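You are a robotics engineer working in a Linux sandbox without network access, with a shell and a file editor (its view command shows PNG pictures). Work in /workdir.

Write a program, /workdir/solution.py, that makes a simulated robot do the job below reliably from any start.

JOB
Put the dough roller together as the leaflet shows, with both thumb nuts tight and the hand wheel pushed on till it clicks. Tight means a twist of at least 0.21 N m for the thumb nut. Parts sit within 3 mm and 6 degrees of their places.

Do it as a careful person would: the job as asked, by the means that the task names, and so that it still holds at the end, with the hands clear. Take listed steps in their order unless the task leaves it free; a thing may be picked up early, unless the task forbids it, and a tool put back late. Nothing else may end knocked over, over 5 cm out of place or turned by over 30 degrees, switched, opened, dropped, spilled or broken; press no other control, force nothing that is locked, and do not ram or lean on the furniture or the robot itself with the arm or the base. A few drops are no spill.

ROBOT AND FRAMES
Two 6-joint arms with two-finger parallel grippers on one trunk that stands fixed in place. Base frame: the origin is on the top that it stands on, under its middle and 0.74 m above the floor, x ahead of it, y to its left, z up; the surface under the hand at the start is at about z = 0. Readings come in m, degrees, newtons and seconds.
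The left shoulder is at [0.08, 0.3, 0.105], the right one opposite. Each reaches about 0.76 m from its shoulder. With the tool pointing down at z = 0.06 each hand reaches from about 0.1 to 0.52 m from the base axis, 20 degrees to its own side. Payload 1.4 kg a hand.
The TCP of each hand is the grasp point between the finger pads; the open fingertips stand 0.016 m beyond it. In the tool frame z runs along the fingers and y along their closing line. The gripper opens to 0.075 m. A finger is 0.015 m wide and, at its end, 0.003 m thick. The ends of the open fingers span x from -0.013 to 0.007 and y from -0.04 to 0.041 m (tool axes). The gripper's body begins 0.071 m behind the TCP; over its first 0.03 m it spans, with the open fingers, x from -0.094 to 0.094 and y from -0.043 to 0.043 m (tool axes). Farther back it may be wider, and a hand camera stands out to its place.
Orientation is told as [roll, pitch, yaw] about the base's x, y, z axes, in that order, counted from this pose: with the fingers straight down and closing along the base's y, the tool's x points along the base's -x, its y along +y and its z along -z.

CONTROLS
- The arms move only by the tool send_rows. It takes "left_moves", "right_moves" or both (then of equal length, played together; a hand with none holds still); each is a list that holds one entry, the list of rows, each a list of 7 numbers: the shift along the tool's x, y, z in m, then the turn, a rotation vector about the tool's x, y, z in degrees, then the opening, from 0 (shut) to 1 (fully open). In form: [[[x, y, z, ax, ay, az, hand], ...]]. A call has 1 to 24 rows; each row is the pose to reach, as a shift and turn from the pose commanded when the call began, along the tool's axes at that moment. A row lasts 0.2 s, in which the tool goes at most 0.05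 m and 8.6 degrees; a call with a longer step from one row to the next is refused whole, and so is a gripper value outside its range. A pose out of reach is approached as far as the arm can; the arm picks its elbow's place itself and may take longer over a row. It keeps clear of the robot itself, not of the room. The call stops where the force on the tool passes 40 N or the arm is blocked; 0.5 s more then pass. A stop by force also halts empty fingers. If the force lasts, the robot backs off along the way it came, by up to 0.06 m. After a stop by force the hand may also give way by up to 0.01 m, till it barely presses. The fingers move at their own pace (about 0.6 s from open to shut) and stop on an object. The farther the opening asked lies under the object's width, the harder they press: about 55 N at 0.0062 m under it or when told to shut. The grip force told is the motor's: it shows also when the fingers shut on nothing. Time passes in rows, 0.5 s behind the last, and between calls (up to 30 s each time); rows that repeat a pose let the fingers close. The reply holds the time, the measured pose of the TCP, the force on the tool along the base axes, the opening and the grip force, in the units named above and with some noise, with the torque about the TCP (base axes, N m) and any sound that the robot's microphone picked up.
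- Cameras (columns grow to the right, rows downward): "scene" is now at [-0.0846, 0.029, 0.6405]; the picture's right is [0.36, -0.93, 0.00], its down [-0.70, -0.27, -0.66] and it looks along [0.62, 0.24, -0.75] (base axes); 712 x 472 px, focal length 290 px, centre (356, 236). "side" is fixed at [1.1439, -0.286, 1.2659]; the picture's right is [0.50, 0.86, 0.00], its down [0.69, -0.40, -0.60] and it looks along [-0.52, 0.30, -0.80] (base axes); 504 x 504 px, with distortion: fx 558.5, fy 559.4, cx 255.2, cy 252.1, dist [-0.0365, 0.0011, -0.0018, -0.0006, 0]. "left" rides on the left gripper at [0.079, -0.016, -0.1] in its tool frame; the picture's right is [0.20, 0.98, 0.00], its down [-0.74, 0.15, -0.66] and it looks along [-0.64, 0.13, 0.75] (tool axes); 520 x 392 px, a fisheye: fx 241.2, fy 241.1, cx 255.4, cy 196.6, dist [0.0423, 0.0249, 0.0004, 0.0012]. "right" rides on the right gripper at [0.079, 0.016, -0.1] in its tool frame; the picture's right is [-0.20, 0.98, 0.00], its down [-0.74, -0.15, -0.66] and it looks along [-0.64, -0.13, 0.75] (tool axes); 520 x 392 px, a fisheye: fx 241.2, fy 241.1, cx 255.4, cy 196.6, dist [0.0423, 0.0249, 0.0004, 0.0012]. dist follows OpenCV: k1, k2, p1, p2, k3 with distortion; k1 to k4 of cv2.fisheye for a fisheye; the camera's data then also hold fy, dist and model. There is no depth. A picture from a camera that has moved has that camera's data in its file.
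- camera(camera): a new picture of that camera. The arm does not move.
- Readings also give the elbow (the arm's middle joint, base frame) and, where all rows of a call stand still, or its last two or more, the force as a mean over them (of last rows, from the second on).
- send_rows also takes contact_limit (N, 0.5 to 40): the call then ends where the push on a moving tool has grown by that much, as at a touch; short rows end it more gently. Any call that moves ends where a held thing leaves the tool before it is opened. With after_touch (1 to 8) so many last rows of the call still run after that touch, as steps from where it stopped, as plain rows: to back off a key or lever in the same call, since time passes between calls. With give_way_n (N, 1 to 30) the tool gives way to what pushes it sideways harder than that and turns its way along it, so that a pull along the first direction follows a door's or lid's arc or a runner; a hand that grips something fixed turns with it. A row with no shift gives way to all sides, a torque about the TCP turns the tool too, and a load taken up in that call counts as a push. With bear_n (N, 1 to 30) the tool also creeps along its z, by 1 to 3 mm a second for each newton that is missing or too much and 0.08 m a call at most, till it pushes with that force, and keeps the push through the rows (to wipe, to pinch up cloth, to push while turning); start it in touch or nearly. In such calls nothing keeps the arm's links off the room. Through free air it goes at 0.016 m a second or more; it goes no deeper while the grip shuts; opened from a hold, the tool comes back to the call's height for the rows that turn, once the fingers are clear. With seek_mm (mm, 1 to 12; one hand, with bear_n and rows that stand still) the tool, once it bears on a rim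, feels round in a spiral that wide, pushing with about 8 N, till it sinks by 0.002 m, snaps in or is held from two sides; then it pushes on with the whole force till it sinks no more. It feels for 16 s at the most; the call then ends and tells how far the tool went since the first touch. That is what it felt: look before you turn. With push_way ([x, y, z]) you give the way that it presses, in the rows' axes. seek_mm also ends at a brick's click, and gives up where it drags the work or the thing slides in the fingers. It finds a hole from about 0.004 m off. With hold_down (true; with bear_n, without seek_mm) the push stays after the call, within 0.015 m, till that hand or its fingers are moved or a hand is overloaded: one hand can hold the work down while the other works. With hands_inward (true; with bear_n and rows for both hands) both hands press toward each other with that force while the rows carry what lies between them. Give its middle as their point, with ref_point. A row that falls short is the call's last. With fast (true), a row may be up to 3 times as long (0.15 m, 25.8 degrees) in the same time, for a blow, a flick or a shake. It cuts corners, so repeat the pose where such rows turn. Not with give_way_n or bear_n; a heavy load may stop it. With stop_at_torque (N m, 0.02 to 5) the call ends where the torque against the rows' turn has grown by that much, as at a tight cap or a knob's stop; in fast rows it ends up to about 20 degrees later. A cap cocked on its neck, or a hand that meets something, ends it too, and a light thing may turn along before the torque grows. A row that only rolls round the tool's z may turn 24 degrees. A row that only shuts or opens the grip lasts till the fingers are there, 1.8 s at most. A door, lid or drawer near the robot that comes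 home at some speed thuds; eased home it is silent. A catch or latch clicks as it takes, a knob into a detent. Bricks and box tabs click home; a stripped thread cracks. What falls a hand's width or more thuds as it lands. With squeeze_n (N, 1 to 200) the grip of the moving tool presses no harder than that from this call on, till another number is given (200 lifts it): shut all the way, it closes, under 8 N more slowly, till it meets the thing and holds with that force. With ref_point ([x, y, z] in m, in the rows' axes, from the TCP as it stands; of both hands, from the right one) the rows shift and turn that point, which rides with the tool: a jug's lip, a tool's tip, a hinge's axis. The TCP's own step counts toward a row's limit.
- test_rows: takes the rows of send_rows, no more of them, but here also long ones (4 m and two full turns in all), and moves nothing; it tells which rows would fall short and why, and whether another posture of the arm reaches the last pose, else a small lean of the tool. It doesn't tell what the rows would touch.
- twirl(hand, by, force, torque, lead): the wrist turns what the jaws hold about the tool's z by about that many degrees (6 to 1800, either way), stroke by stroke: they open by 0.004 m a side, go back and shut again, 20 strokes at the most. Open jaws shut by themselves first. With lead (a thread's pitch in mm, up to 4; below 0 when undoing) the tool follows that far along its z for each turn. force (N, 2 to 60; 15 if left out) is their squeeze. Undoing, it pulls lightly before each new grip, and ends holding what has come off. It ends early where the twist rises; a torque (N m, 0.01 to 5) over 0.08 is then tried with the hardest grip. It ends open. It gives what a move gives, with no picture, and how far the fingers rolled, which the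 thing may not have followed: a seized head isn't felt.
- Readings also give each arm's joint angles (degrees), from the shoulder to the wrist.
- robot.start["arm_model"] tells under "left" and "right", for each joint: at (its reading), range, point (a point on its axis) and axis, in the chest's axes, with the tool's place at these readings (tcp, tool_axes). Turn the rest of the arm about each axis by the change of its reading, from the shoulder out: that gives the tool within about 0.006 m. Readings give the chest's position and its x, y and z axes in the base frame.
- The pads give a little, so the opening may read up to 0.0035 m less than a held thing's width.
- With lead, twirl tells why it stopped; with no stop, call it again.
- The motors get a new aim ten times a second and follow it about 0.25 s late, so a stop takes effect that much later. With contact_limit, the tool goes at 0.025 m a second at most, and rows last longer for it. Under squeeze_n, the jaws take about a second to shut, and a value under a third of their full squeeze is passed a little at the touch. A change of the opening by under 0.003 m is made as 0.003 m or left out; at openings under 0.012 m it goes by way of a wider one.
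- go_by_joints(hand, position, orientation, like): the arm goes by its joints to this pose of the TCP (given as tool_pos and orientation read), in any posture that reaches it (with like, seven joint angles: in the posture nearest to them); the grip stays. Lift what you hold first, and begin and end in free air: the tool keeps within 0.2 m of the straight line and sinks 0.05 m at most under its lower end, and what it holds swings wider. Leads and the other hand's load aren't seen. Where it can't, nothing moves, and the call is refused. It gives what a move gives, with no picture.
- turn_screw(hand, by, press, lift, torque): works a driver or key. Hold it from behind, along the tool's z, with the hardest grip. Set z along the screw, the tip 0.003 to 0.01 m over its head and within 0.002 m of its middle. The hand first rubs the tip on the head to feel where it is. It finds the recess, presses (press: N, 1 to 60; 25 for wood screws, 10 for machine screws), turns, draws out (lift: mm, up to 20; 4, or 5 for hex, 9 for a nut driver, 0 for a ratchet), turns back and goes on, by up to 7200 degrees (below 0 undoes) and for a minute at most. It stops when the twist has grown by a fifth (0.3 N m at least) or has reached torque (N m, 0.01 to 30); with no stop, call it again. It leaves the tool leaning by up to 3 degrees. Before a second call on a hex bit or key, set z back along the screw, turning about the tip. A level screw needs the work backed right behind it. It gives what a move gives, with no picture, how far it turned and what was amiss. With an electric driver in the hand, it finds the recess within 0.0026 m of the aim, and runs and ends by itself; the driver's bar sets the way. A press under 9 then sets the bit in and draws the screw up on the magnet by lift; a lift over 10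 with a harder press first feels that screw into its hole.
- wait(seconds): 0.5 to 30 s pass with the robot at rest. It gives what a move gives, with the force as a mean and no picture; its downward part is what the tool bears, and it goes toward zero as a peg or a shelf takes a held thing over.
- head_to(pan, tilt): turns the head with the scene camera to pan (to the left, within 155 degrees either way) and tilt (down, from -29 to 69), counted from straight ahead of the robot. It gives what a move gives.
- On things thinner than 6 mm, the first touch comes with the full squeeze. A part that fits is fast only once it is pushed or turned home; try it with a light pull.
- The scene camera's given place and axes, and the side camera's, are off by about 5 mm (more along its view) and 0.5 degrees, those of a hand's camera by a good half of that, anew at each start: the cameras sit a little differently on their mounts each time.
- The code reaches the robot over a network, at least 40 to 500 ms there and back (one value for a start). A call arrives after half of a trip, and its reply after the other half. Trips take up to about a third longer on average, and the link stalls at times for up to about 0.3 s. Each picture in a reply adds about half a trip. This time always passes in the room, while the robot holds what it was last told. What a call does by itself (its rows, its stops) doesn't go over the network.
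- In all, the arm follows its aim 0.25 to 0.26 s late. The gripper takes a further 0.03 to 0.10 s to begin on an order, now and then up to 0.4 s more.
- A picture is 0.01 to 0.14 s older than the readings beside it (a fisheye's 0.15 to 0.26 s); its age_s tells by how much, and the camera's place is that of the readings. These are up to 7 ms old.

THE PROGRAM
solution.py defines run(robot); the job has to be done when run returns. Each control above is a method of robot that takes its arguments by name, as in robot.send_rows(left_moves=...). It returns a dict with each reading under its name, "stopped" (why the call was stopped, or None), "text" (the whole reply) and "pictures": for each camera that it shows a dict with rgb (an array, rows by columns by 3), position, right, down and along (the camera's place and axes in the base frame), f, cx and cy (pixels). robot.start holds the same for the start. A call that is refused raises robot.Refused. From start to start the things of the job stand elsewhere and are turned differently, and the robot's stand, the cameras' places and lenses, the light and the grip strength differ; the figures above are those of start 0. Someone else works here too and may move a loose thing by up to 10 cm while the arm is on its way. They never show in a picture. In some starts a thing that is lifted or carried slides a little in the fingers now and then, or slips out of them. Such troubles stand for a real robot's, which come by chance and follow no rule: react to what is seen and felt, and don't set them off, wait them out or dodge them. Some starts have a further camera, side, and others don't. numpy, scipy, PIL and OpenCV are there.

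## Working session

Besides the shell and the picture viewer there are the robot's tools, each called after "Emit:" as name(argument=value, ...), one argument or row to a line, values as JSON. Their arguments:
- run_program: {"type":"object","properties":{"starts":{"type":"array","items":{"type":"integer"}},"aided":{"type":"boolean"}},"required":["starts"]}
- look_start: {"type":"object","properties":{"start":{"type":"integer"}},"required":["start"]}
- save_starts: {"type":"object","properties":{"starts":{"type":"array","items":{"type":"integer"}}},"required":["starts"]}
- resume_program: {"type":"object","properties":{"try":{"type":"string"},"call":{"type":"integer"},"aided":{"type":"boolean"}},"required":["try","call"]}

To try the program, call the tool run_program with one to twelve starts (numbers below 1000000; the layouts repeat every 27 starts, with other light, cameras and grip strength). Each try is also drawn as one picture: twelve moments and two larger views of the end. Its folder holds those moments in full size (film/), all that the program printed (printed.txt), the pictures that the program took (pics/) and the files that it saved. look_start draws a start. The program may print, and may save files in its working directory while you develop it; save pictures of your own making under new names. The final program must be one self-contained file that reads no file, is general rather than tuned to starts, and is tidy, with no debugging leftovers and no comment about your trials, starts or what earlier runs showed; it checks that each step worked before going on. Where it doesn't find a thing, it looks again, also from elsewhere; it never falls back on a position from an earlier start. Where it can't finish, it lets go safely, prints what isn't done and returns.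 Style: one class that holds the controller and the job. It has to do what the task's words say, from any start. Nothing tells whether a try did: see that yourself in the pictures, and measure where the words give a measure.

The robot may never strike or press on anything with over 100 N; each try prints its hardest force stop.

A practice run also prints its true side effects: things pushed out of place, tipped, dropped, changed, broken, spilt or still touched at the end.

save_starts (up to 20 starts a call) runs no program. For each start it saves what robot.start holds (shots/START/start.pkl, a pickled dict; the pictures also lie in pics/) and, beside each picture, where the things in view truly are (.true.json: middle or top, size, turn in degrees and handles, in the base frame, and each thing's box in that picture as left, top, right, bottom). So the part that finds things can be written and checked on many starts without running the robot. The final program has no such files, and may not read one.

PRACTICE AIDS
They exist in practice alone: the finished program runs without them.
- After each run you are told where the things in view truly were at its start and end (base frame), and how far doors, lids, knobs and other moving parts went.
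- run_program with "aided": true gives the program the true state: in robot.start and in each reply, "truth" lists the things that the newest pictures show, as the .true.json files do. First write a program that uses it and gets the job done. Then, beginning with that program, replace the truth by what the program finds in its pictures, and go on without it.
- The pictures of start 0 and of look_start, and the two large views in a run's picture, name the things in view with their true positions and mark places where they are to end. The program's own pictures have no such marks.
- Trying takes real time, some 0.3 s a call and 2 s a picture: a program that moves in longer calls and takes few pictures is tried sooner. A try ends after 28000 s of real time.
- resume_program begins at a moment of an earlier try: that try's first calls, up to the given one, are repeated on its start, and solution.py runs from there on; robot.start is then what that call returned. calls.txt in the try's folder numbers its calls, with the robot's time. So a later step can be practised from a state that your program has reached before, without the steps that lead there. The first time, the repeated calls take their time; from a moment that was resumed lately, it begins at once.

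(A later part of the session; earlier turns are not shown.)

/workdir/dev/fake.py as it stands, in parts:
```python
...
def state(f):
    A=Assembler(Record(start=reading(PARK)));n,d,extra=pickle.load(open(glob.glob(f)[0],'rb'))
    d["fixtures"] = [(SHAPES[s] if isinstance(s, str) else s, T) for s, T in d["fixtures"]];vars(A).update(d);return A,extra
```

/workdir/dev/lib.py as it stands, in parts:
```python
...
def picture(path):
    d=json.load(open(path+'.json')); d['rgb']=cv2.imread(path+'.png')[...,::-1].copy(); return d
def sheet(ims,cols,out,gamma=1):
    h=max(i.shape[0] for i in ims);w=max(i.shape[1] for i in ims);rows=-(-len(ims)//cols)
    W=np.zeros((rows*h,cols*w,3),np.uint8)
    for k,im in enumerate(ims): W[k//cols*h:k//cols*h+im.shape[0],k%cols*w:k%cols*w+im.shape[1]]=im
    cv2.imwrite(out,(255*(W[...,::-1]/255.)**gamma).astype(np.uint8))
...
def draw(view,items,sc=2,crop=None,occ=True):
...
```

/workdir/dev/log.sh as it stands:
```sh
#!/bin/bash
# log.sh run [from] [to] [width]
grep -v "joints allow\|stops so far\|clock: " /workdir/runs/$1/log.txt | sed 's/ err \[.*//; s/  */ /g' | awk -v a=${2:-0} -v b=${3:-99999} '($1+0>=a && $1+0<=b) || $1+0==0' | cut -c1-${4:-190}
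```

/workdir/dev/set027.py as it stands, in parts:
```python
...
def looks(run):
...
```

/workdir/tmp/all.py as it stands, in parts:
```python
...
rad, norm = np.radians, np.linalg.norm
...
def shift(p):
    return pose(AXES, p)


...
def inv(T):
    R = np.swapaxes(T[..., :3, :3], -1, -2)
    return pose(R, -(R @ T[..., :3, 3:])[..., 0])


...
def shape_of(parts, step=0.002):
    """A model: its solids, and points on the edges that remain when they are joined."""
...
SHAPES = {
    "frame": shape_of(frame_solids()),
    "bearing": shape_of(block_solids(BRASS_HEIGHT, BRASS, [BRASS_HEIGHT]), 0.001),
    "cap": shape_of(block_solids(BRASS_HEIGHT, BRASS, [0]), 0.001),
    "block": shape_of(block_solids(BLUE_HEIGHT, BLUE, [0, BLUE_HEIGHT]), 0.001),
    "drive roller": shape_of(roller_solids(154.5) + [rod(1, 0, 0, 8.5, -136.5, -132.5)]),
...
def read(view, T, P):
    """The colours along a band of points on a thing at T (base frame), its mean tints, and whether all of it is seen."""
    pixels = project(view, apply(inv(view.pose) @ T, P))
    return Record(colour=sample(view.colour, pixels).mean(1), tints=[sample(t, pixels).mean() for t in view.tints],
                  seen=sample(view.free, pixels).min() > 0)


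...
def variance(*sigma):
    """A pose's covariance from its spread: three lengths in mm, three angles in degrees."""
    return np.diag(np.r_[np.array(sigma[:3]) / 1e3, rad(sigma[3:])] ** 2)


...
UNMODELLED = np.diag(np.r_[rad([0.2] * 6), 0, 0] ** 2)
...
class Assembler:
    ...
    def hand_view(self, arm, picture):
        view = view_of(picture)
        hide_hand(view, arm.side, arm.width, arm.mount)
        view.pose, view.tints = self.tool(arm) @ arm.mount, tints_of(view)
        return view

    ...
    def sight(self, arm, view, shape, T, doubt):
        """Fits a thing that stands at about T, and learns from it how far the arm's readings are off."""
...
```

View /workdir/runs/027_start8/film.png

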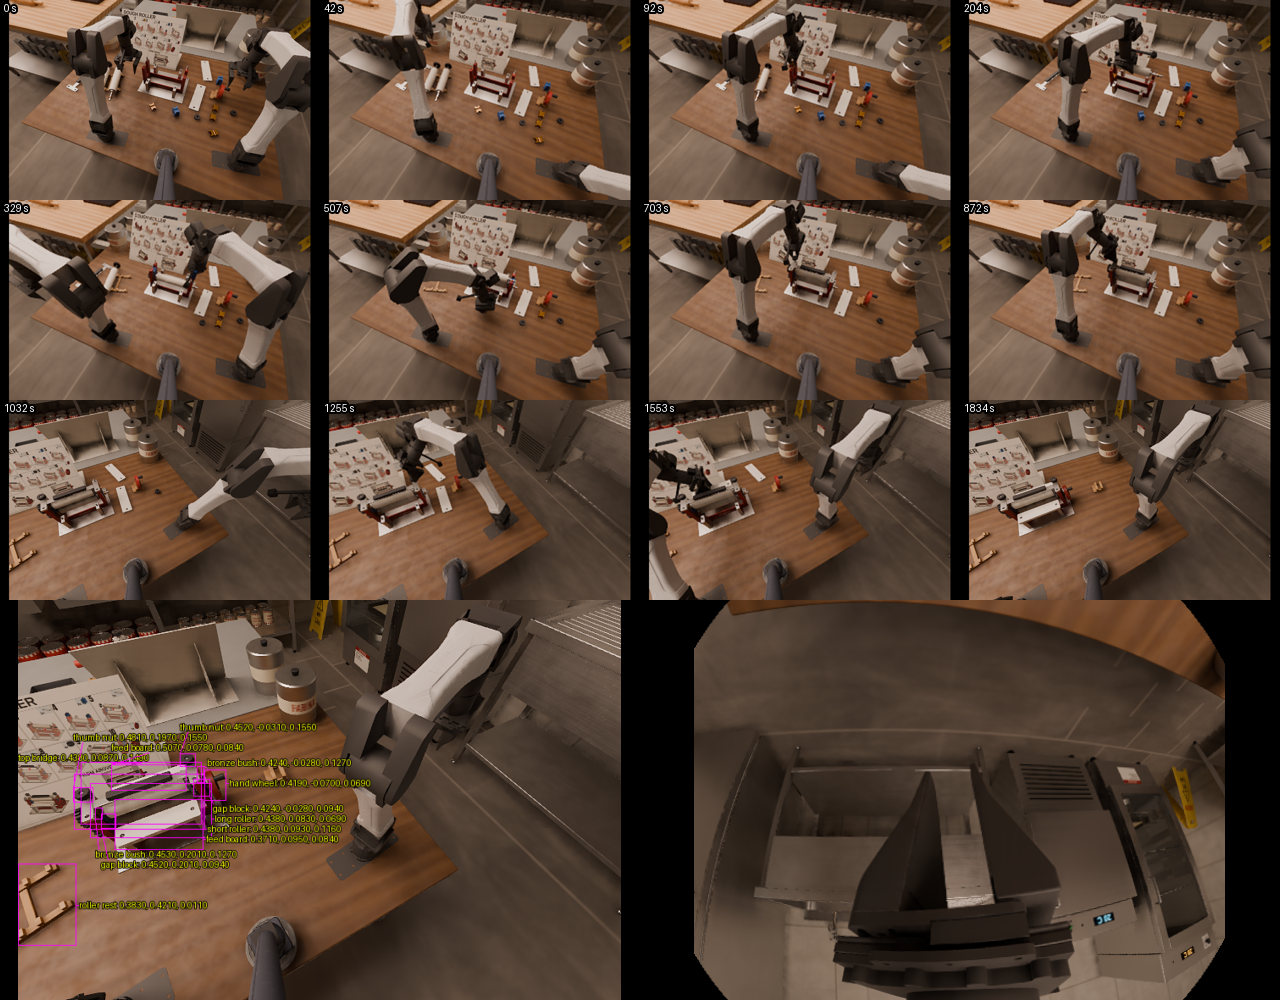

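```bash
cd /workdir && cat dev/lib.py
cat > tmp/a5.py <<'E'
exec(open('dev/fake.py').read());exec(open('dev/set027.py').read())
def built(A): return shape_of([Record(**vars(s)|{'mid':s.mid+(inv(A.frame)@T)[:3,3]}) for sh,T in A.fixtures[:1]+[(SHAPES[t.kind],t.pose) for t in A.fitted] for s in sh.solids+sh.cuts])
run=sys.argv[1];lo,hi=int(sys.argv[2]),int(sys.argv[3]);show=[int(a) for a in sys.argv[4:]]
ims=[];carry={};cache={}
_fit=fit
def fit(*a,**k):
    f=_fit(*a,**k);FITS.append(f);return f
for L in looks(run):
    if L.what!='frame' or not lo<=L.call<=hi: continue
    A,extra=state(L.state);arm=A.arms[L.name=='right'];arm.q,arm.width=L.posture,L.width
    if L.name in carry:
        arm.error,arm.doubt,q=carry[L.name];arm.doubt=arm.doubt+UNMODELLED*min(8*norm(q-arm.q)**2,8)
    if L.held and not arm.held: arm.held=Record(kind=L.held)
    if not L.held and arm.held: arm.held.pose=A.frame@shift(extra[1][:3,3]);arm.held=None
    if L.held: arm.held.grip=L.grip
    view=A.hand_view(arm,picture(L.path))
    if len(A.fitted) not in cache: cache[len(A.fitted)]=built(A)
    B=cache[len(A.fitted)];A.fitted=[];A.fixtures[0]=(B,A.frame)
    FITS=[];t=time.time();e0=arm.error.copy()
    T=A.sight(arm,view,B,A.frame,variance(.5,.5,.3,.05,.05,.1))
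    carry[L.name]=arm.error,arm.doubt,arm.q
    print(L.call,L.name,L.held,'old %.2f %d %d'%(L.q,L.n,L.ok),'new',['%.2f %d'%(f.quality,f.support) for f in FITS],T is not None,np.degrees(arm.error[:6]).round(1),(arm.error[6:]*1e3).round(1),'old',np.degrees(L.after[:6]).round(1),'%.2fs'%(time.time()-t))
    if L.call in show: ims.append(draw(view,[(B,inv(view.pose)@(A.frame if T is None else T))],2))
if ims: sheet(ims,2,'tmp/m.jpg')
E
python3 tmp/a5.py 027_start4 690 760 749 735
```

```text
import glob,json,pickle,sys,time
import os
_s=''.join(open(_f).read() for _f in sorted(glob.glob('/workdir/src/*.py')));open('/workdir/tmp/all.py','w').write(_s);exec(compile(_s,'/workdir/tmp/all.py','exec'))
np.set_printoptions(suppress=True,linewidth=170,precision=4)
def picture(path):
    d=json.load(open(path+'.json')); d['rgb']=cv2.imread(path+'.png')[...,::-1].copy(); return d
def sheet(ims,cols,out,gamma=1):
    h=max(i.shape[0] for i in ims);w=max(i.shape[1] for i in ims);rows=-(-len(ims)//cols)
    W=np.zeros((rows*h,cols*w,3),np.uint8)
    for k,im in enumerate(ims): W[k//cols*h:k//cols*h+im.shape[0],k%cols*w:k%cols*w+im.shape[1]]=im
    cv2.imwrite(out,(255*(W[...,::-1]/255.)**gamma).astype(np.uint8))
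COLS=[(0,255,0),(0,255,255),(255,0,255),(255,255,0)]
def draw(view,items,sc=2,crop=None,occ=True):
    "items: (shape, pose in camera frame)"
    im=cv2.resize(view.rgb,None,fx=sc,fy=sc,interpolation=cv2.INTER_CUBIC);im=(255*(im/255.)**.8).astype(np.uint8);us=[]
    for k,(sh,T) in enumerate(items):
        P=edges_in(view,sh,T,[it for j,it in enumerate(items) if j!=k] if occ else ())[0]
        if not len(P): us.append(np.zeros((0,2)));continue
        uv=project(view,apply(T,P));us.append(uv)
        for u in (uv+.5)*sc-.5: cv2.circle(im,(int(round(u[0])),int(round(u[1]))),0 if sc<4 else 1,COLS[k%4],-1)
    if crop is not None and len(us[0]):
        lo=np.maximum((us[0].min(0)-crop)*sc,0).astype(int);hi=((us[0].max(0)+crop)*sc).astype(int);im=im[lo[1]:hi[1],lo[0]:hi[0]]
    return im[::-1,::-1].copy() if view.fisheye else im
def tintim(v):
    C=np.array([[0,0,0],[255,255,255],[255,0,0],[0,80,255],[0,200,0],[255,200,0]]);im=np.clip(np.tensordot(v.tints,C,(0,0)),0,255).astype(np.uint8);im[v.free==0]//=4;im[v.free==0]+=40
    return im[::-1,::-1].copy() if v.fisheye else im
def scenes(st): return [f[:-4] for f in sorted(glob.glob(glob.glob(f'/workdir/runs/00[789]_start{st}/pics')[0]+'/*scene.png'))]
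696 left None old 0.76 618 1 new ['0.71 1379', '0.72 1388'] True [ 0.2  0.7 -0.2  3.4 -1.2 -3.5] [8.8 0.2] old [ 0.3  1.  -0.7  3.7 -1.2 -3.6] 0.23s
732 left plate old 0.73 90 1 new ['0.68 434', '0.65 458'] True [ 0.4  1.1 -1.   4.  -1.6 -3.6] [9.2 0.6] old [ 0.6  1.6 -0.5  4.  -0.8 -3.4] 0.17s
735 left plate old 0.73 97 1 new ['0.64 455', '0.62 454'] True [ 0.4  1.3 -1.1  4.1 -1.6 -3.6] [9.3 0.7] old [ 0.8  1.7 -0.5  4.1 -1.  -3.1] 0.11s
737 left plate old 0.80 106 1 new ['0.65 452', '0.61 448'] True [ 0.4  1.3 -1.2  4.2 -1.7 -3.6] [9.3 0.8] old [ 0.8  1.7 -0.5  4.  -1.  -3.1] 0.09s
741 left plate old 0.76 87 1 new ['0.63 413', '0.66 455'] True [ 0.4  1.3 -1.3  4.2 -1.7 -3.6] [9.4 0.8] old [ 0.8  1.7 -0.5  4.  -0.9 -3. ] 0.09s
744 left plate old 0.70 80 1 new ['0.64 520', '0.52 425'] True [ 0.4  1.3 -1.3  4.2 -1.7 -3.6] [9.4 0.8] old [ 0.8  1.7 -0.6  3.9 -0.9 -3. ] 0.10s
749 left None old 0.84 394 1 new ['0.71 872', '0.72 879'] True [ 0.3  1.3 -1.3  4.1 -1.7 -3.6] [9.6 0.8] old [ 0.5  1.4 -0.8  3.8 -1.  -3.3] 0.15s
751 left None old 0.82 365 1 new ['0.72 887', '0.63 781'] True [ 0.3  1.3 -1.3  4.  -1.7 -3.6] [10.   0.8] old [ 0.3  1.3 -0.8  3.7 -1.3 -3.5] 0.12s
```

View /workdir/tmp/m.jpg

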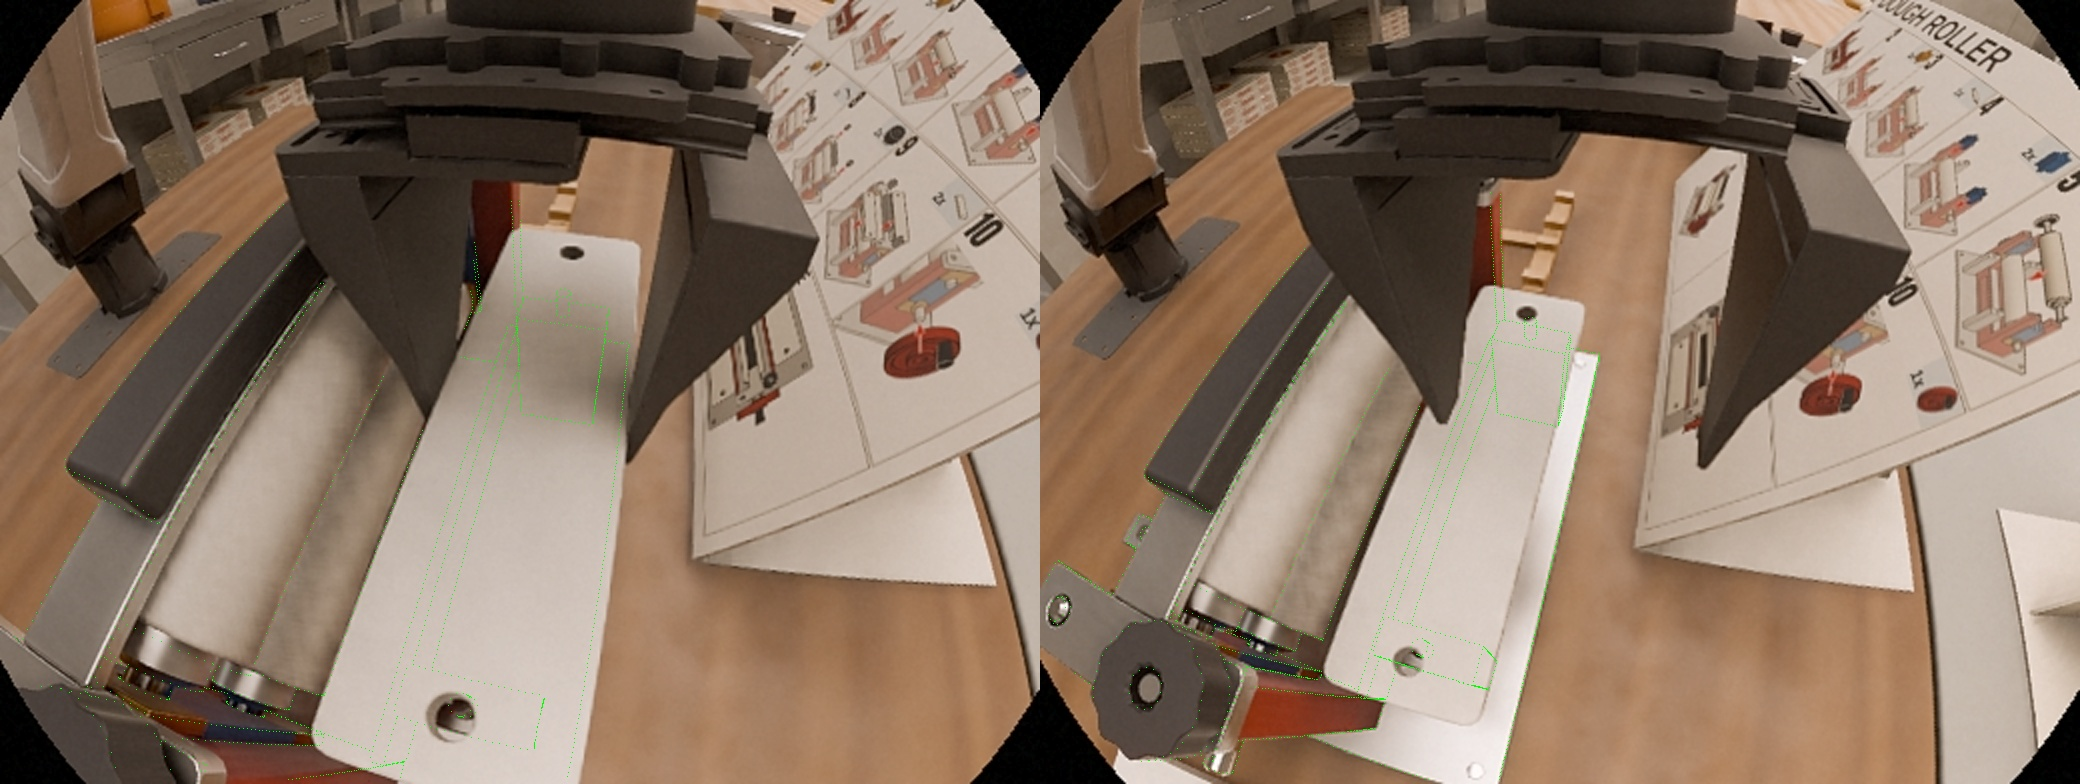

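```bash
cd /workdir && dev/log.sh 027_start4 730 755 230; cat > tmp/a6.py <<'E'
import sys
sys.argv=['','027_start4','690','751']
exec(open('tmp/a5.py').read())
seat=extra[1]
im=draw(view,[(B,inv(view.pose)@T),(SHAPES['plate'],inv(view.pose)@T@shift(seat[:3,3]))],4)
sheet([im[450:,:1300]],1,'tmp/m.jpg')
E
python3 tmp/a6.py >/dev/null
```

```text
 0 sight left frame q 0.86 n 1562 [-0.46 0.18 0.05 0.08 0.01 -0.01]
 732 held True q 0.85 n 219 [ 0.8 0.23 -1.07 0.39 -0.04 0.16]
 732 sight left frame q 0.73 n 90 [ 0.37 -0.45 0.51 -0.04 -0.12 0. ]
 734 trim True [ 1.07 -2.7 -5.19 -0.81 -1.45 0.2 ] -> [-0.27 -0.5 -0.44 -0.09 -1.84 0.25]
 735 held True q 0.86 n 222 [ 0.03 -0.08 -0.09 0.7 0.12 -0.02]
 735 sight left frame q 0.73 n 97 [ 0.27 -0.9 0.08 -0.01 -0.07 0.04]
 736 trim True [-0.28 -1.85 -0.86 0.16 -1.16 0.28] -> [-0.13 0.06 -1.38 0.85 -1.25 0.03]
 737 held True q 0.86 n 221 [ 0.01 -0.03 -0.06 0.06 -0.01 0.03]
 737 sight left frame q 0.80 n 106 [-0.16 0.4 0.05 0.01 0.04 0.15]
 740 trim True [-0.47 1.78 -1.53 0.85 -1.05 0.26] -> [ 1.14 -0.67 -1.4 0.46 -1.56 0.09]
 741 held True q 0.85 n 219 [-0.01 0.02 0. 0.33 0.11 -0.07]
 741 sight left frame q 0.76 n 87 [-1.6 -1.12 -0.08 -0.11 0.26 0.12]
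 742 trim True [-0.32 -2.29 -1.88 0.36 -0.9 0.04] -> [ 0.51 -0.15 -0.01 0.86 -1.39 0.01]
 742 let_down from [-0.26 0.14 17.32 -1. 0.52 0. ]
 744 held True q 0.85 n 220 [-0.06 -0.09 -0.1 0.3 -0.36 0.04]
 744 sight left frame q 0.70 n 80 [-3.21 -1.42 -0.55 -0.05 0.48 -0.18]
 744 let_down True at [ 1.12 1.32 6.87 -0.41 1.68 0.27] F [-2. -0. 1.] w 53.6
 744 let_go
 748 put True
 749 sight left frame q 0.84 n 394 [-2.4 4.99 -2.68 0.43 0.66 0.08]
 749 inspect plate q [0.66 0.66 0.65] n 243 [-1. -0.02 7.8 -1.81 3.75 0.54]
 751 sight left frame q 0.82 n 365 [-0.93 2.79 -0.86 0.3 0.24 0.06]
 751 inspect plate q [0.56 0.56 0.54] n 131 [-0.63 -0.19 8.07 0.65 0.85 0. ]
 751 check False
 751 pick left plate at [418.31 -14.59 0. ] yaw -81 merit -5.64 z [ 0. 0.34 -0.94] stop None
 751 route left 3 to [-40. 48. 49. 65. 16. -43.]
 754 sight left plate q 0.99 n 202 [ 4.24 -2.73 -0.73 0.01 0.02 0.29]
```

View /workdir/tmp/m.jpg

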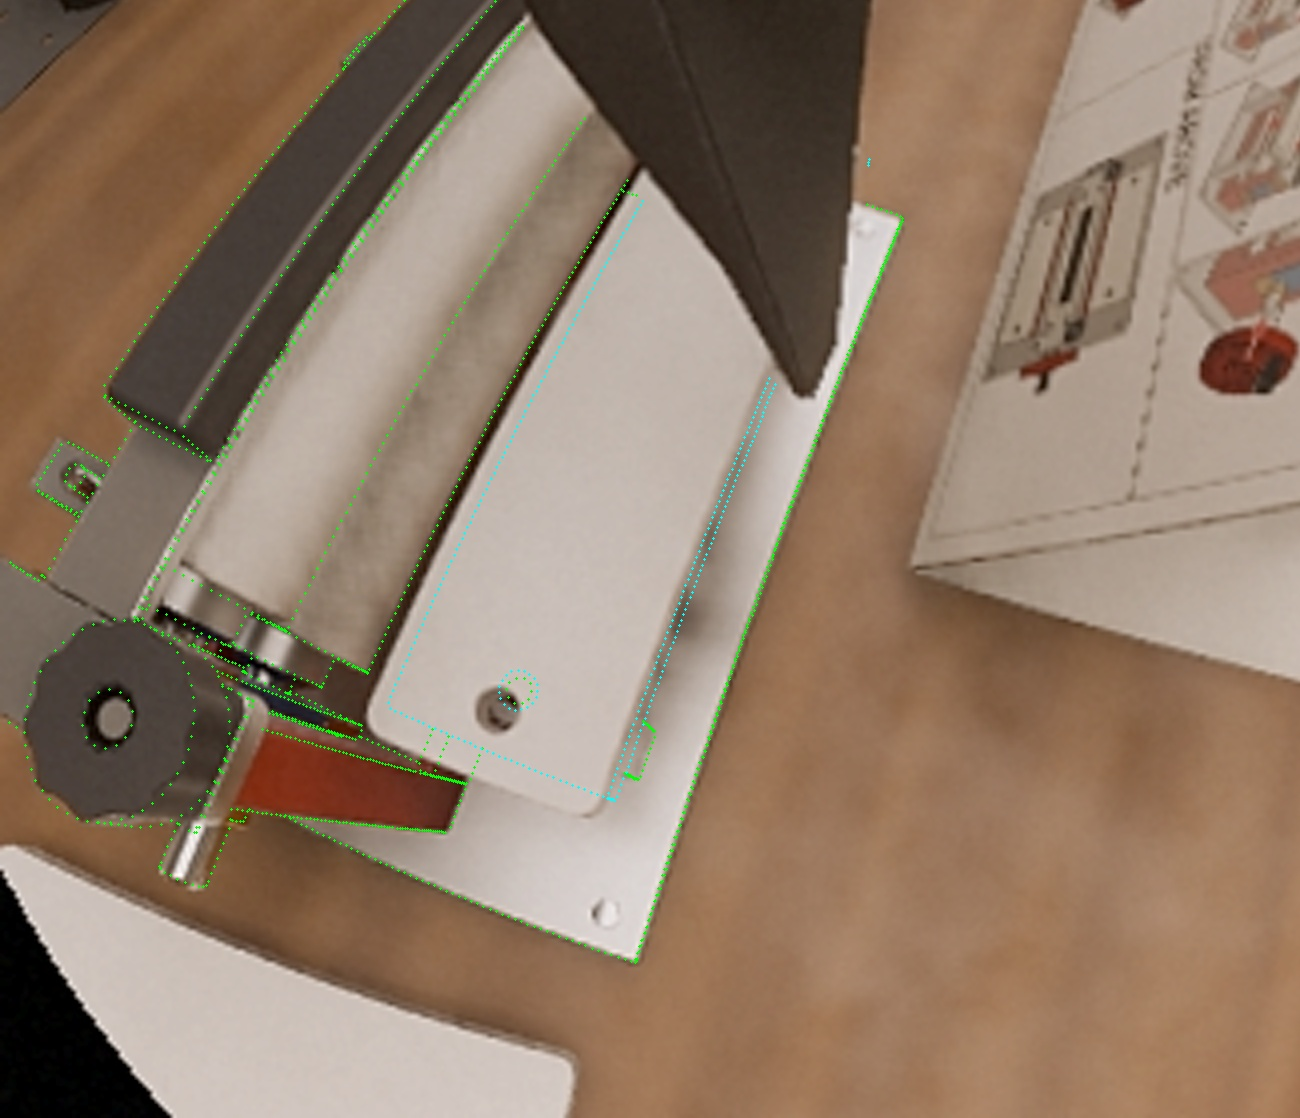

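```bash
cd /workdir; for s in 0 1 4 7 8 13 15 25; do echo == $s; dev/log.sh 027_start$s 0 9999 150 | grep -E "let_down (True|False)|inspect|check|=====" | grep -v "inspect nut" | awk '/=====/{k=$3} /let_down/{l=$0} /inspect/{print k, "|", l, "|", $0}' | sed 's/let_down//; s/inspect//' | cut -c1-200; done
```

```text
== 0
bearing |  62  True at [-0.71 0.5 18.43 -0.42 0.16 0.06] F [ 3. 0. -0.] w 25.0 |  67  bearing q [0.89 0.61 0.59 0.62 0.58 0.48 0.51 0.49 0.7 0.52 0.47 0.47 0.46 0.47 0.46 0.42] n 65 [-0. -0.28 -0.2 0.
bearing |  90  True at [-1.25 0.39 12.02 -0.82 1.88 0.2 ] F [-1. 1. -3.] w 24.9 |  95  bearing q [0.89 0.72 0.7 0.64 0.55 0.45 0.47 0.45 0.44 0.4 0.3 0.36 0.27 0.3 0.28 0.31] n 64 [ 0. 0.24 0.21 0.11 
drive |  117  True at [-0.7 -0.48 -0.04 0.13 1.9 0.12] F [-3. -1. -5.] w 43.3 |  122  drive roller q [0.87 0.87 0.73] n 194 [-0.95 -0.06 0.11 0.49 0. 0.17]
block |  160  True at [-1.3 0.55 8.43 -0.48 1.23 0.27] F [-1. -0. -1.] w 24.9 |  165  block q [0.88 0.74 0.69 0.63 0.6 0.54 0.44 0.5 0.46 0.4 0.4 0.36 0.32] n 167 [ 0. 0.43 0.17 0.04 -0.73 -0.16]
block |  197  True at [ 1.09 0.47 -0.28 -0.46 -0.97 0.08] F [ 4. -1. 3.] w 24.8 |  202  block q [0.79 0.66 0.56 0.51 0.43 0.37 0.36 0.31 0.33 0.27 0.28 0.25 0.25] n 147 [-0.06 0.32 0.14 0.71 -0.82 -0.
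upper |  220  True at [ 0.47 -0.78 -0.67 0.2 1.25 -0.24] F [-1. -0. -5.] w 43.7 |  225  upper roller q [0.77 0.6 0.57] n 176 [ 0.15 -0.63 0.22 -1.42 -0.01 0.23]
cap |  244  True at [-0.06 -0.07 9.89 -0.51 2.37 0.18] F [-1. 1. -3.] w 25.0 |  249  cap q [0.89 0.62 0.45 0.53 0.44] n 159 [-0.43 0.47 -0.7 -0.35 -0.1 0.2 ]
cap |  261  True at [ 0.6 0.06 10.32 0.91 1.39 -0.18] F [ 3. -2. 1.] w 25.0 |  266  cap q [0.81 0.45 0.49 0.53 0.45] n 141 [-0.1 0.61 -0.47 0.59 -0.14 0.01]
bridge |  460  True at [ 0.35 -1.75 -0.14 -0.95 0.02 -0.03] F [ 3. 0. -0.] w 21.7 |  465  bridge q [0.79 0.89 0.59 0.53 0.44] n 396 [ 0.1 -0.02 -0.71 0.5 4.7 0.05]
plate |  842  True at [ 0.18 0.13 1.85 -0.69 1.41 0.42] F [3. 0. 1.] w 53.6 |  847  plate q [0.64 0.64 0.56] n 232 [-0.44 -0.23 -1.67 0.46 -0.24 0.31]
plate |  878  True at [-0.6 -0.32 5.04 0. 4.09 -0.11] F [-5. -1. 2.] w 53.6 |  885  plate q [0.9 0.9 0.57] n 260 [-0.38 -0.02 -2.21 0.6 0.43 0.08]
wheel |  915  True at [-0.39 -0.41 0. -1.32 0.35 -1.22] F [ 0. -2. -3.] w 15.8 |  920  wheel q [0.59 0.4 0.16 0.35] n 160 [-0.04 -0.6 -0.18 0.65 0.05 1.11]
== 1
bearing |  33  True at [-0.97 -0.81 16.81 -0.11 1.33 0.32] F [-3. 0. -2.] w 25.1 |  38  bearing q [0.93 0.65 0.64 0.69 0.55 0.54 0.31 0.37 0.42 0.41 0.34 0.36 0.34 0.35 0.32 0.35] n 89 [ 0.02 -0.08 0.
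bearing |  62  True at [ 0.18 0.44 15.45 0.14 -0.55 -0.48] F [1. 2. 1.] w 25.0 |  67  bearing q [0.84 0.66 0.68 0.63 0.45 0.33 0.37 0.36 0.39 0.34 0.37 0.31 0.36 0.26 0.28 0.23] n 93 [ 0.03 -0.43 0.65
drive |  89  True at [-0.64 -0.73 0.59 0.41 1.77 -0. ] F [-1. 2. -5.] w 43.5 |  94  drive roller q [0.9 0.9 0.73] n 216 [ 0.12 -0.18 -0.65 0.08 -0. -0.04]
block |  114  True at [-3.77 1.18 12.86 -0.17 0.45 2.75] F [-2. -1. -1.] w 24.8 |  119  block q [0.71 0.55 0.5 0.46 0.44 0.41 0.36 0.42 0.41 0.4 0.31 0.35 0.31] n 117 [ 0.04 0.12 0.34 0.66 -0.69 0.06]
block |  191  True at [-2.54 -0.61 -0.4 0.45 1.73 -0.33] F [-1. -2. 1.] w 24.8 |  196  block q [0.6 0.56 0.51 0.46 0.47 0.44 0.39 0.31 0.29 0.24 0.21 0.18 0.14] n 108 [ 0.07 -0.83 -0.02 -1.52 0.12 0.2
upper |  219  True at [ 0.66 -1.44 -2.17 0.36 2.11 -0.11] F [-2. -0. -6.] w 43.3 |  224  upper roller q [0.83 0.63 0.65] n 214 [ 0.22 -0.77 -0.12 -1.58 0. -0.47]
cap |  242  True at [0.96 0.77 9.46 0.03 1.92 2.66] F [-0. 1. -2.] w 24.9 |  247  cap q [0.83 0.85 0.6 0.55 0.61] n 142 [ 0. 0.46 0.65 1.21 0.12 -0.52]
cap |  275  True at [ 1.3 0.92 6.01 0.35 -0.74 0.25] F [-1. 2. -4.] w 25.1 |  280  cap q [0.73 0.53 0.51 0.45 0.34] n 131 [-0.03 -0.04 -0.53 -0.58 -0.51 0.37]
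bridge |  302  True at [ 0.27 0.09 3.84 -0.03 -0.72 -0.13] F [ 4. 1. -1.] w 21.8 |  307  bridge q [0.86 0.58 0.47 0.43 0.15] n 264 [ 0.12 -0.06 0.07 -0.25 0.54 0.1 ]
plate |  633  True at [ 0.58 -1.51 4.38 -0.8 -0.85 0.08] F [-3. 1. -3.] w 53.5 |  638  plate q [0.98 0.98 0.42] n 192 [-1.21 -0.21 -1.49 -0.74 -0.33 0.22]
plate |  675  True at [-0.06 -0.1 3.57 -0.07 3.29 -0.08] F [-8. 3. 2.] w 53.4 |  682  plate q [0.91 0.91 0.79] n 266 [-0.01 0.24 -2.7 1.72 0.13 -0.05]
wheel |  715  True at [ 0.93 -0.13 -0.27 -1.15 0.4 -0.31] F [-1. -4. -2.] w 15.8 |  720  wheel q [0.81 0.44 0.11 0.27] n 228 [ 0.05 0.01 -0.24 0.03 -0.08 -0.07]
== 4
bearing |  38  True at [ 0.06 -0.21 10.49 0.34 0.43 0.43] F [2. 0. 2.] w 25.1 |  43  bearing q [0.94 0.77 0.76 0.7 0.62 0.38 0.32 0.38 0.41 0.39 0.38 0.29 0.32 0.21 0.26 0.26] n 87 [-0.02 0.13 -0. 1.3
bearing |  67  True at [-0.38 -0.21 17.52 0.51 0.26 0.35] F [ 2. -1. -1.] w 25.1 |  72  bearing q [0.93 0.67 0.65 0.5 0.43 0.52 0.49 0.49 0.29 0.34 0.18 0.26 0.19 0.22 0.35 0.27] n 90 [-0.02 -0.2 -0.1
drive |  93  True at [-0.67 -0.27 -0.39 -0.24 1.75 0.22] F [-3. 2. -5.] w 43.5 |  98  drive roller q [0.95 0.95 0.74] n 223 [-0.12 0.18 -0.85 0.12 0. 0.09]
block |  113  True at [ 0.86 0.06 8.87 -0.38 -0.83 -1.2 ] F [ 0. 0. -0.] w 24.8 |  118  block q [0.8 0.54 0.48 0.45 0.45 0.42 0.32 0.39 0.34 0.33 0.37 0.23 0.23] n 128 [-0.04 0.14 0.07 0.06 -0.11 -0.2
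block |  224  True at [-1.2 -0.76 -0.11 -0.1 3.43 -0.39] F [-1. 1. 1.] w 24.6 |  229  block q [0.86 0.83 0.77 0.65 0.57 0.53 0.45 0.36 0.29 0.23 0.21 0.18 0.16] n 197 [ 0.25 -0.37 0.2 -0.24 -0.4 0.28]
upper |  250  True at [ 0.33 -2.36 0.12 0.65 0.84 -0.89] F [-4. 1. -6.] w 43.5 |  255  upper roller q [0.78 0.78 0.48] n 207 [ 0.34 -1.76 -1.91 -0.01 -0. -0.2 ]
cap |  271  True at [ 0.12 0.35 7.14 -0.03 1.23 0.9 ] F [-4. 0. -3.] w 25.1 |  276  cap q [0.81 0.81 0.5 0.56 0.46] n 130 [-0.14 0.37 -0.42 -0.29 0.11 -0.36]
cap |  292  True at [-0.47 0.13 6.87 0.48 0.9 0.65] F [-2. 1. -2.] w 25.1 |  297  cap q [0.84 0.47 0.46 0.44 0.38] n 135 [-0.15 0.27 -0.54 -0.67 -0.22 0.17]
bridge |  333  True at [-1.45 -2.26 0.62 0.14 1.16 -0.08] F [ 1. -0. -4.] w 21.8 |  338  bridge q [0.76 0.77 0.51 0.29 0.36] n 613 [-0.06 -0.19 -0.41 0.49 0.38 0.11]
plate |  744  True at [ 1.12 1.32 6.87 -0.41 1.68 0.27] F [-2. -0. 1.] w 53.6 |  749  plate q [0.66 0.66 0.65] n 243 [-1. -0.02 7.8 -1.81 3.75 0.54]
plate |  744  True at [ 1.12 1.32 6.87 -0.41 1.68 0.27] F [-2. -0. 1.] w 53.6 |  751  plate q [0.56 0.56 0.54] n 131 [-0.63 -0.19 8.07 0.65 0.85 0. ]
== 7
bearing |  59  True at [ 0.65 0.64 13.5 -0.2 -0.29 -0.27] F [1. 0. 0.] w 24.8 |  64  bearing q [0.95 0.78 0.79 0.79 0.78 0.65 0.36 0.31 0.29 0.32 0.21 0.26 0.26 0.18 0.26 0.3 ] n 66 [ 0.1 -0.17 0.95 0
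bearing |  81  True at [-0.78 0.92 16.78 0.15 1.75 0.36] F [ 2. -2. 0.] w 25.2 |  86  bearing q [0.88 0.69 0.69 0.61 0.56 0.43 0.49 0.31 0.34 0.34 0.28 0.29 0.26 0.4 0.3 0.22] n 94 [ 0.02 0.29 0.68 1.
drive |  104  True at [-0.02 -2.22 0.09 -0.15 -0.18 -0.35] F [-0. -0. -5.] w 43.6 |  109  drive roller q [0.93 0.69 0.78] n 218 [-0.48 -0.63 -0.98 0.25 0.01 -0.31]
block |  132  True at [ 2.96 0.45 -0.21 -0.02 -0.27 0.16] F [-0. 0. 2.] w 24.8 |  137  block q [0.81 0.68 0.68 0.57 0.54 0.56 0.48 0.49 0.4 0.37 0.35 0.31 0.26] n 162 [ 0.26 0.22 0.01 0.28 -0.12 -1.57
block |  160  True at [ 1.64 0.57 4.83 -0.31 0.04 0.38] F [ 1. -1. 1.] w 24.8 |  165  block q [0.57 0.53 0.49 0.5 0.51 0.42 0.38 0.37 0.38 0.37 0.28 0.28 0.23] n 135 [-0.02 0.53 0.04 1.16 -0.37 -0.24]
upper |  186  True at [-0.25 -1.7 1.51 0.15 0.99 -0.16] F [-4. 1. -6.] w 43.6 |  191  upper roller q [0.83 0.62 0.61] n 201 [-0.1 -1.29 -0.08 -1.53 0. -0.38]
cap |  214  True at [-0.17 0.39 7.44 0.52 1.92 0.56] F [-1. -1. -2.] w 24.8 |  219  cap q [0.89 0.5 0.5 0.58 0.46] n 150 [-0.2 0.58 -1.03 0.01 -0.1 -0.16]
cap |  252  True at [-0.12 -0.3 9.27 -2.18 2.39 -0.7 ] F [-4. -5. -5.] w 24.8 |  257  cap q [0.75 0.44 0.41 0.51 0.27] n 121 [-0.02 -0.27 -0.54 0.15 -0.04 -0.67]
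bridge |  285  True at [-0.03 -1.46 2.54 -0.38 0.47 -0.09] F [-2. -1. -5.] w 21.6 |  290  bridge q [0.9 0.49 0.58 0.37 0.24] n 221 [ 0.96 -0.01 0.05 -0.17 0.27 -0.11]
plate |  727  True at [-0.18 -0.91 1.22 -0.14 1.22 -0.23] F [-5. -0. -2.] w 53.6 |  732  plate q [0.85 0.54 0.35] n 165 [ 0.52 -0.05 -0.93 -0.5 0.61 -0.31]
plate |  799  True at [ 0.07 1.93 4.43 0.52 -0.69 -0.19] F [0. 2. 0.] w 53.6 |  804  plate q [0.83 0.84 0.57] n 241 [ 0.34 -0.01 0.91 -0.63 0.59 -0.3 ]
wheel |  847  True at [-0. 0.36 -0.34 -0.34 0.09 -0.68] F [-0. -1. -0.] w 16.0 |  852  wheel q [0.75 0.27 0.23 0.17] n 212 [-0.02 0.11 -0.32 0.06 -0.01 -0.91]
== 8
bearing |  43  True at [-0.87 0.49 22.33 -0.61 0.45 0.51] F [ 3. -1. 1.] w 25.0 |  48  bearing q [0.93 0.81 0.63 0.59 0.52 0.52 0.39 0.4 0.35 0.33 0.37 0.37 0.35 0.38 0.48 0.38] n 92 [ 0.04 0.44 0.65 
bearing |  71  True at [ 0.78 -1.15 14.51 -0.14 -1.38 -1.1 ] F [4. 4. 2.] w 25.0 |  76  bearing q [0.88 0.65 0.58 0.55 0.49 0.47 0.29 0.28 0.33 0.34 0.35 0.34 0.22 0.39 0.28 0.22] n 70 [ 0.06 0.16 0.6
drive |  96  True at [-0.73 -0.45 0.31 0.43 0.97 0.26] F [-4. 2. -8.] w 43.5 |  101  drive roller q [0.95 0.94 0.82] n 240 [ 0.77 -0.54 -0.83 0.06 -0. 0.12]
block |  120  True at [ 2.05 0.67 5.75 -0.02 -0.17 0.11] F [ 0. -1. -1.] w 24.8 |  125  block q [0.92 0.77 0.71 0.64 0.57 0.5 0.41 0.44 0.37 0.36 0.29 0.3 0.29] n 194 [ 0.03 0.56 -0.24 0.09 -0.12 0.07
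block |  176  True at [ 0.38 -0.99 6.37 0.15 -0.36 -0.54] F [2. 1. 0.] w 24.8 |  181  block q [0.9 0.83 0.71 0.67 0.59 0.52 0.48 0.43 0.38 0.3 0.23 0.15 0.12] n 190 [ 0.16 -0.42 0.95 -0.09 -1.21 0.61]
upper |  203  True at [-0.39 -0.43 -0.03 0.65 1.85 0.14] F [ 2. 0. -6.] w 43.5 |  208  upper roller q [0.83 0.6 0.63] n 207 [-0.39 0.49 1.54 -2.15 0. -0.27]
upper |  203  True at [-0.39 -0.43 -0.03 0.65 1.85 0.14] F [ 2. 0. -6.] w 43.5 |  210  upper roller q [0.91 0.91 0.65] n 238 [ 0.21 0.26 -1.57 0.34 -0. 0.19]
cap |  243  True at [-0.52 -0.11 8.27 -0.32 2.44 0.45] F [ 3. -1. 0.] w 25.0 |  248  cap q [0.83 0.74 0.5 0.52 0.5 ] n 131 [-0.17 0.78 -0.19 -0.23 0.27 0.48]
cap |  267  True at [-0.5 -0.03 12.33 -2.76 0.04 0.81] F [-3. -3. -3.] w 25.0 |  272  cap q [0.79 0.71 0.36 0.36 0.37] n 137 [-0.13 -0.5 -0.22 -0.14 0.26 -0.11]
bridge |  302  True at [-0.21 0.24 2.59 0.83 -0.99 -0.1 ] F [ 0. -1. -4.] w 21.7 |  307  bridge q [0.91 0.9 0.88 0.59 0.5 ] n 452 [-0.79 0.34 1.15 1.32 0.45 0.13]
plate |  739  True at [ 0.12 0.13 2.11 1.17 -0.57 0.21] F [ 2. 0. -0.] w 53.5 |  744  plate q [0.96 0.75 0.25] n 157 [ 1.27 -0.07 1.75 0.23 0.68 -0.07]
plate |  770  True at [ 0.56 1.27 2.15 -0.7 1.55 -0.19] F [1. 2. 1.] w 53.2 |  775  plate q [0.78 0.61 0.58] n 166 [-0.4 -0.13 1.68 -0.52 -0.46 -0.35]
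wheel |  802  True at [ 0.36 -0.21 -0.11 -0.43 0.05 -0.62] F [ 0. 1. -2.] w 15.5 |  807  wheel q [0.71 0.24 0.19 0.16] n 214 [ 0.16 -0.2 -1.03 -0.18 -0.11 -0.87]
== 13
bearing |  30  True at [ 0.52 -0.6 17.14 -0.04 -0.49 0.15] F [4. 0. 1.] w 25.2 |  35  bearing q [0.93 0.94 0.71 0.66 0.57 0.56 0.54 0.45 0.35 0.34 0.39 0.46 0.4 0.48 0.48 0.38] n 66 [ 0.03 0.37 0.5 -0
bearing |  61  True at [ 0.89 -0.25 17.2 -0.33 -0.75 -1.53] F [3. 4. 2.] w 25.2 |  66  bearing q [0.93 0.81 0.65 0.66 0.58 0.34 0.24 0.31 0.29 0.4 0.38 0.29 0.29 0.24 0.26 0.26] n 93 [ 0.03 -0.56 0.57
drive |  91  True at [ 0.73 -0.42 -0.59 -0.13 -0.16 -0.12] F [ 3. -1. -4.] w 43.4 |  96  drive roller q [0.94 0.94 0.76] n 216 [ 0.14 0.02 -0.84 0.17 0. -0.08]
block |  122  True at [ 1.53 0.73 15.47 -0.21 -0.67 0.74] F [ 3. -0. 2.] w 24.7 |  127  block q [0.82 0.7 0.59 0.51 0.49 0.49 0.48 0.44 0.46 0.37 0.39 0.41 0.36] n 169 [ 0.03 0.42 0.13 0.61 -0.75 -0.4
block |  170  True at [ 1.49 -1.41 -0.52 -0.18 -1.13 -0.46] F [1. 1. 2.] w 24.7 |  175  block q [0.8 0.77 0.68 0.59 0.49 0.45 0.38 0.4 0.31 0.25 0.19 0.2 0.14] n 153 [-0.01 -0.49 0.23 -0.4 -0.36 1.39]
upper |  196  True at [-0.35 -1.36 -0.62 0.76 0.97 -0.14] F [-4. 2. -8.] w 43.7 |  201  upper roller q [0.84 0.65 0.63] n 181 [ 0.33 -0.27 -0.16 -1.22 -0.01 0.02]
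cap |  222  True at [-0.34 0.42 11.74 -0.19 -0.38 -0.02] F [-1. -0. -2.] w 24.7 |  227  cap q [0.87 0.65 0.51 0.61 0.49] n 131 [-0.29 0.54 -1.31 -0.15 -0.39 -0.55]
cap |  258  True at [ 0.93 -0.25 12.36 -1.23 0.47 1.23] F [-2. -3. -3.] w 25.0 |  263  cap q [0.86 0.72 0.51 0.5 0.32] n 157 [ 0.04 -0.85 -0.09 -0.82 0.11 -0.67]
bridge |  304  True at [-0.38 0.61 6.03 0.09 0.59 0.09] F [ 4. -0. -2.] w 21.8 |  309  bridge q [0.88 0.88 0.56 0.45 0.61] n 377 [-0.34 0.47 -0.15 0.7 1.69 -0.2 ]
== 15
bearing |  53  True at [ 1.12 -0.77 15.8 0.06 -0.36 -0.43] F [-0. -1. 0.] w 25.2 |  58  bearing q [0.91 0.63 0.57 0.59 0.44 0.47 0.46 0.3 0.19 0.25 0.22 0.2 0.19 0.31 0.32 0.24] n 92 [-0.01 -0.12 -0.0
bearing |  80  True at [ 0.15 -0.29 20.89 0.89 1.95 0.76] F [ 0. -1. -0.] w 25.2 |  85  bearing q [0.91 0.68 0.63 0.65 0.59 0.45 0.4 0.39 0.27 0.3 0.2 0.28 0.22 0.2 0.19 0.12] n 91 [-0. 0.23 0.41 1.03
drive |  107  True at [-0.34 -1. 0.61 0.09 1.88 0.09] F [-2. 0. -5.] w 43.4 |  112  drive roller q [0.92 0.92 0.69] n 202 [ 0.11 -0.2 -0.19 0.88 -0. 0.08]
block |  170  True at [ 1.46 0.97 3.06 -0.08 0.06 1.07] F [ 1. 0. -0.] w 24.7 |  175  block q [0.85 0.67 0.56 0.57 0.44 0.38 0.33 0.33 0.3 0.26 0.26 0.28 0.29] n 174 [ 0.09 0.66 0.37 0.19 -0.29 0.22]
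block |  215  True at [-2.88 0.54 -0.8 -0.44 1.93 0.83] F [-0. -1. 1.] w 25.0 |  220  block q [0.77 0.66 0.6 0.46 0.39 0.38 0.39 0.31 0.34 0.27 0.24 0.25 0.23] n 162 [-0.14 0.36 0.12 0.72 -0.55 -0.49]
upper |  243  True at [ 0.6 -0.8 -0.35 -0.27 2.13 0.05] F [-5. 1. -6.] w 43.7 |  248  upper roller q [0.87 0.57 0.6 ] n 191 [ 0.25 0.07 -1.33 1.14 0. -0.22]
cap |  267  True at [-0.93 -0.04 8.18 -2.63 5.75 0. ] F [-9. -1. -6.] w 25.0 |  272  cap q [0.86 0.86 0.37 0.35 0.56] n 138 [-0.14 0.54 -0.17 -0.48 0.19 -0.36]
cap |  295  True at [0.41 0.91 4.55 2.8 1.94 0.86] F [ 0. -1. -2.] w 24.7 |  300  cap q [0.79 0.67 0.49 0.49 0.34] n 123 [-0.1 0.11 -0.98 -0.09 -0.13 -0.27]
bridge |  358  True at [-0.6 -0.63 -0.27 -0.68 -0.56 -0.1 ] F [2. 0. 1.] w 21.8 |  363  bridge q [0.94 0.93 0.89 0.48 0.38] n 537 [-0.86 0.43 0.82 0.86 3.3 -0.07]
plate |  725  True at [-0.69 0.47 4.51 0.83 3.15 0.04] F [11. -1. 7.] w 53.3 |  730  plate q [0.62 0.73 0.73] n 159 [-0.16 -0.03 7.39 -0.75 -0.25 -0.35]
plate |  725  True at [-0.69 0.47 4.51 0.83 3.15 0.04] F [11. -1. 7.] w 53.3 |  732  plate q [0.63 0.48 0.32] n 69 [-0.56 0.09 1.45 1.83 0.87 0.18]
plate |  805  True at [-1.33 -1.35 -0.23 -0.12 0.18 -0.37] F [-0. 0. -2.] w 53.6 |  810  plate q [0.83 0.34 0.29] n 18 [-0.26 0.01 1.49 -0.61 -0.25 -0.59]
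== 25
bearing |  66  True at [-0.69 -0.41 20.42 0.66 2.47 -0.11] F [ 2. -0. 2.] w 25.2 |  71  bearing q [0.91 0.76 0.67 0.64 0.6 0.54 0.49 0.37 0.41 0.44 0.4 0.44 0.39 0.39 0.41 0.43] n 59 [ 0.02 0.01 0.16 
bearing |  91  True at [-0.38 0.85 16.39 0.2 1.03 0.52] F [-1. 2. -1.] w 25.2 |  96  bearing q [0.94 0.75 0.75 0.68 0.51 0.43 0.41 0.27 0.3 0.27 0.3 0.35 0.28 0.31 0.33 0.29] n 94 [ 0.02 0.3 0.71 1.33
drive |  116  True at [-0.46 -0.53 -0.31 0.07 1.43 0.07] F [-3. 2. -6.] w 43.6 |  121  drive roller q [0.91 0.9 0.75] n 216 [-0.5 -0.44 -0.56 -0.07 0. 0.12]
block |  141  True at [ 0.42 0.94 7.28 -0.02 -0.34 0.83] F [-2. 1. -2.] w 24.8 |  146  block q [0.77 0.61 0.63 0.54 0.49 0.48 0.45 0.43 0.39 0.39 0.37 0.37 0.38] n 157 [-0.03 0.37 0.17 0.24 -0.44 -0.3
block |  179  True at [-0.14 -0.44 2.65 1.4 3.4 -0.02] F [-1. 1. -0.] w 24.8 |  184  block q [0.92 0.9 0.82 0.73 0.62 0.51 0.39 0.29 0.26 0.19 0.17 0.17 0.12] n 226 [-0.01 -0.79 -0.58 -0.09 -0.04 0.03
upper |  204  True at [ 0.41 -0.9 -1.62 0.25 1.82 0.04] F [-4. 1. -7.] w 43.6 |  209  upper roller q [0.73 0.62 0.36] n 187 [ 0.31 -0.77 -2.34 -0.31 -0. 0.04]
cap |  234  True at [-0.97 -0.29 5.49 -0.47 2.45 0.52] F [ 2. -0. -1.] w 24.8 |  239  cap q [0.81 0.68 0.52 0.54 0.42] n 136 [-0.25 0.69 -0.18 -0.03 -0.01 -0.18]
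cap |  258  True at [ 1.31 0.1 10.54 -0.77 1.44 0.26] F [-2. -1. -3.] w 24.8 |  263  cap q [0.85 0.54 0.51 0.51 0.37] n 136 [ 0.09 0.32 -0.87 0.51 -0.33 -0. ]
bridge |  286  True at [ 0.19 -0.06 4.11 0.01 0.05 -0.19] F [ 2. -0. -3.] w 22.0 |  291  bridge q [0.84 0.74 0.49 0.45 0.4 ] n 268 [ 0.48 -0.08 -0. -0.6 -1.98 -0.14]
plate |  718  True at [ 0.14 -1.05 0.18 -0.51 -0.27 -0.04] F [-2. -0. -3.] w 53.6 |  723  plate q [0.97 0.98 0.36] n 192 [-0.19 -0.36 -2.75 -1.06 0.32 -0.15]
plate |  762  True at [ 0.77 2.92 2.19 0.68 -0.57 -0.47] F [-1. -0. -2.] w 53.6 |  767  plate q [0.83 0.83 0.51] n 229 [ 0.71 0.7 -2.21 1.33 -0.46 -0.17]
```

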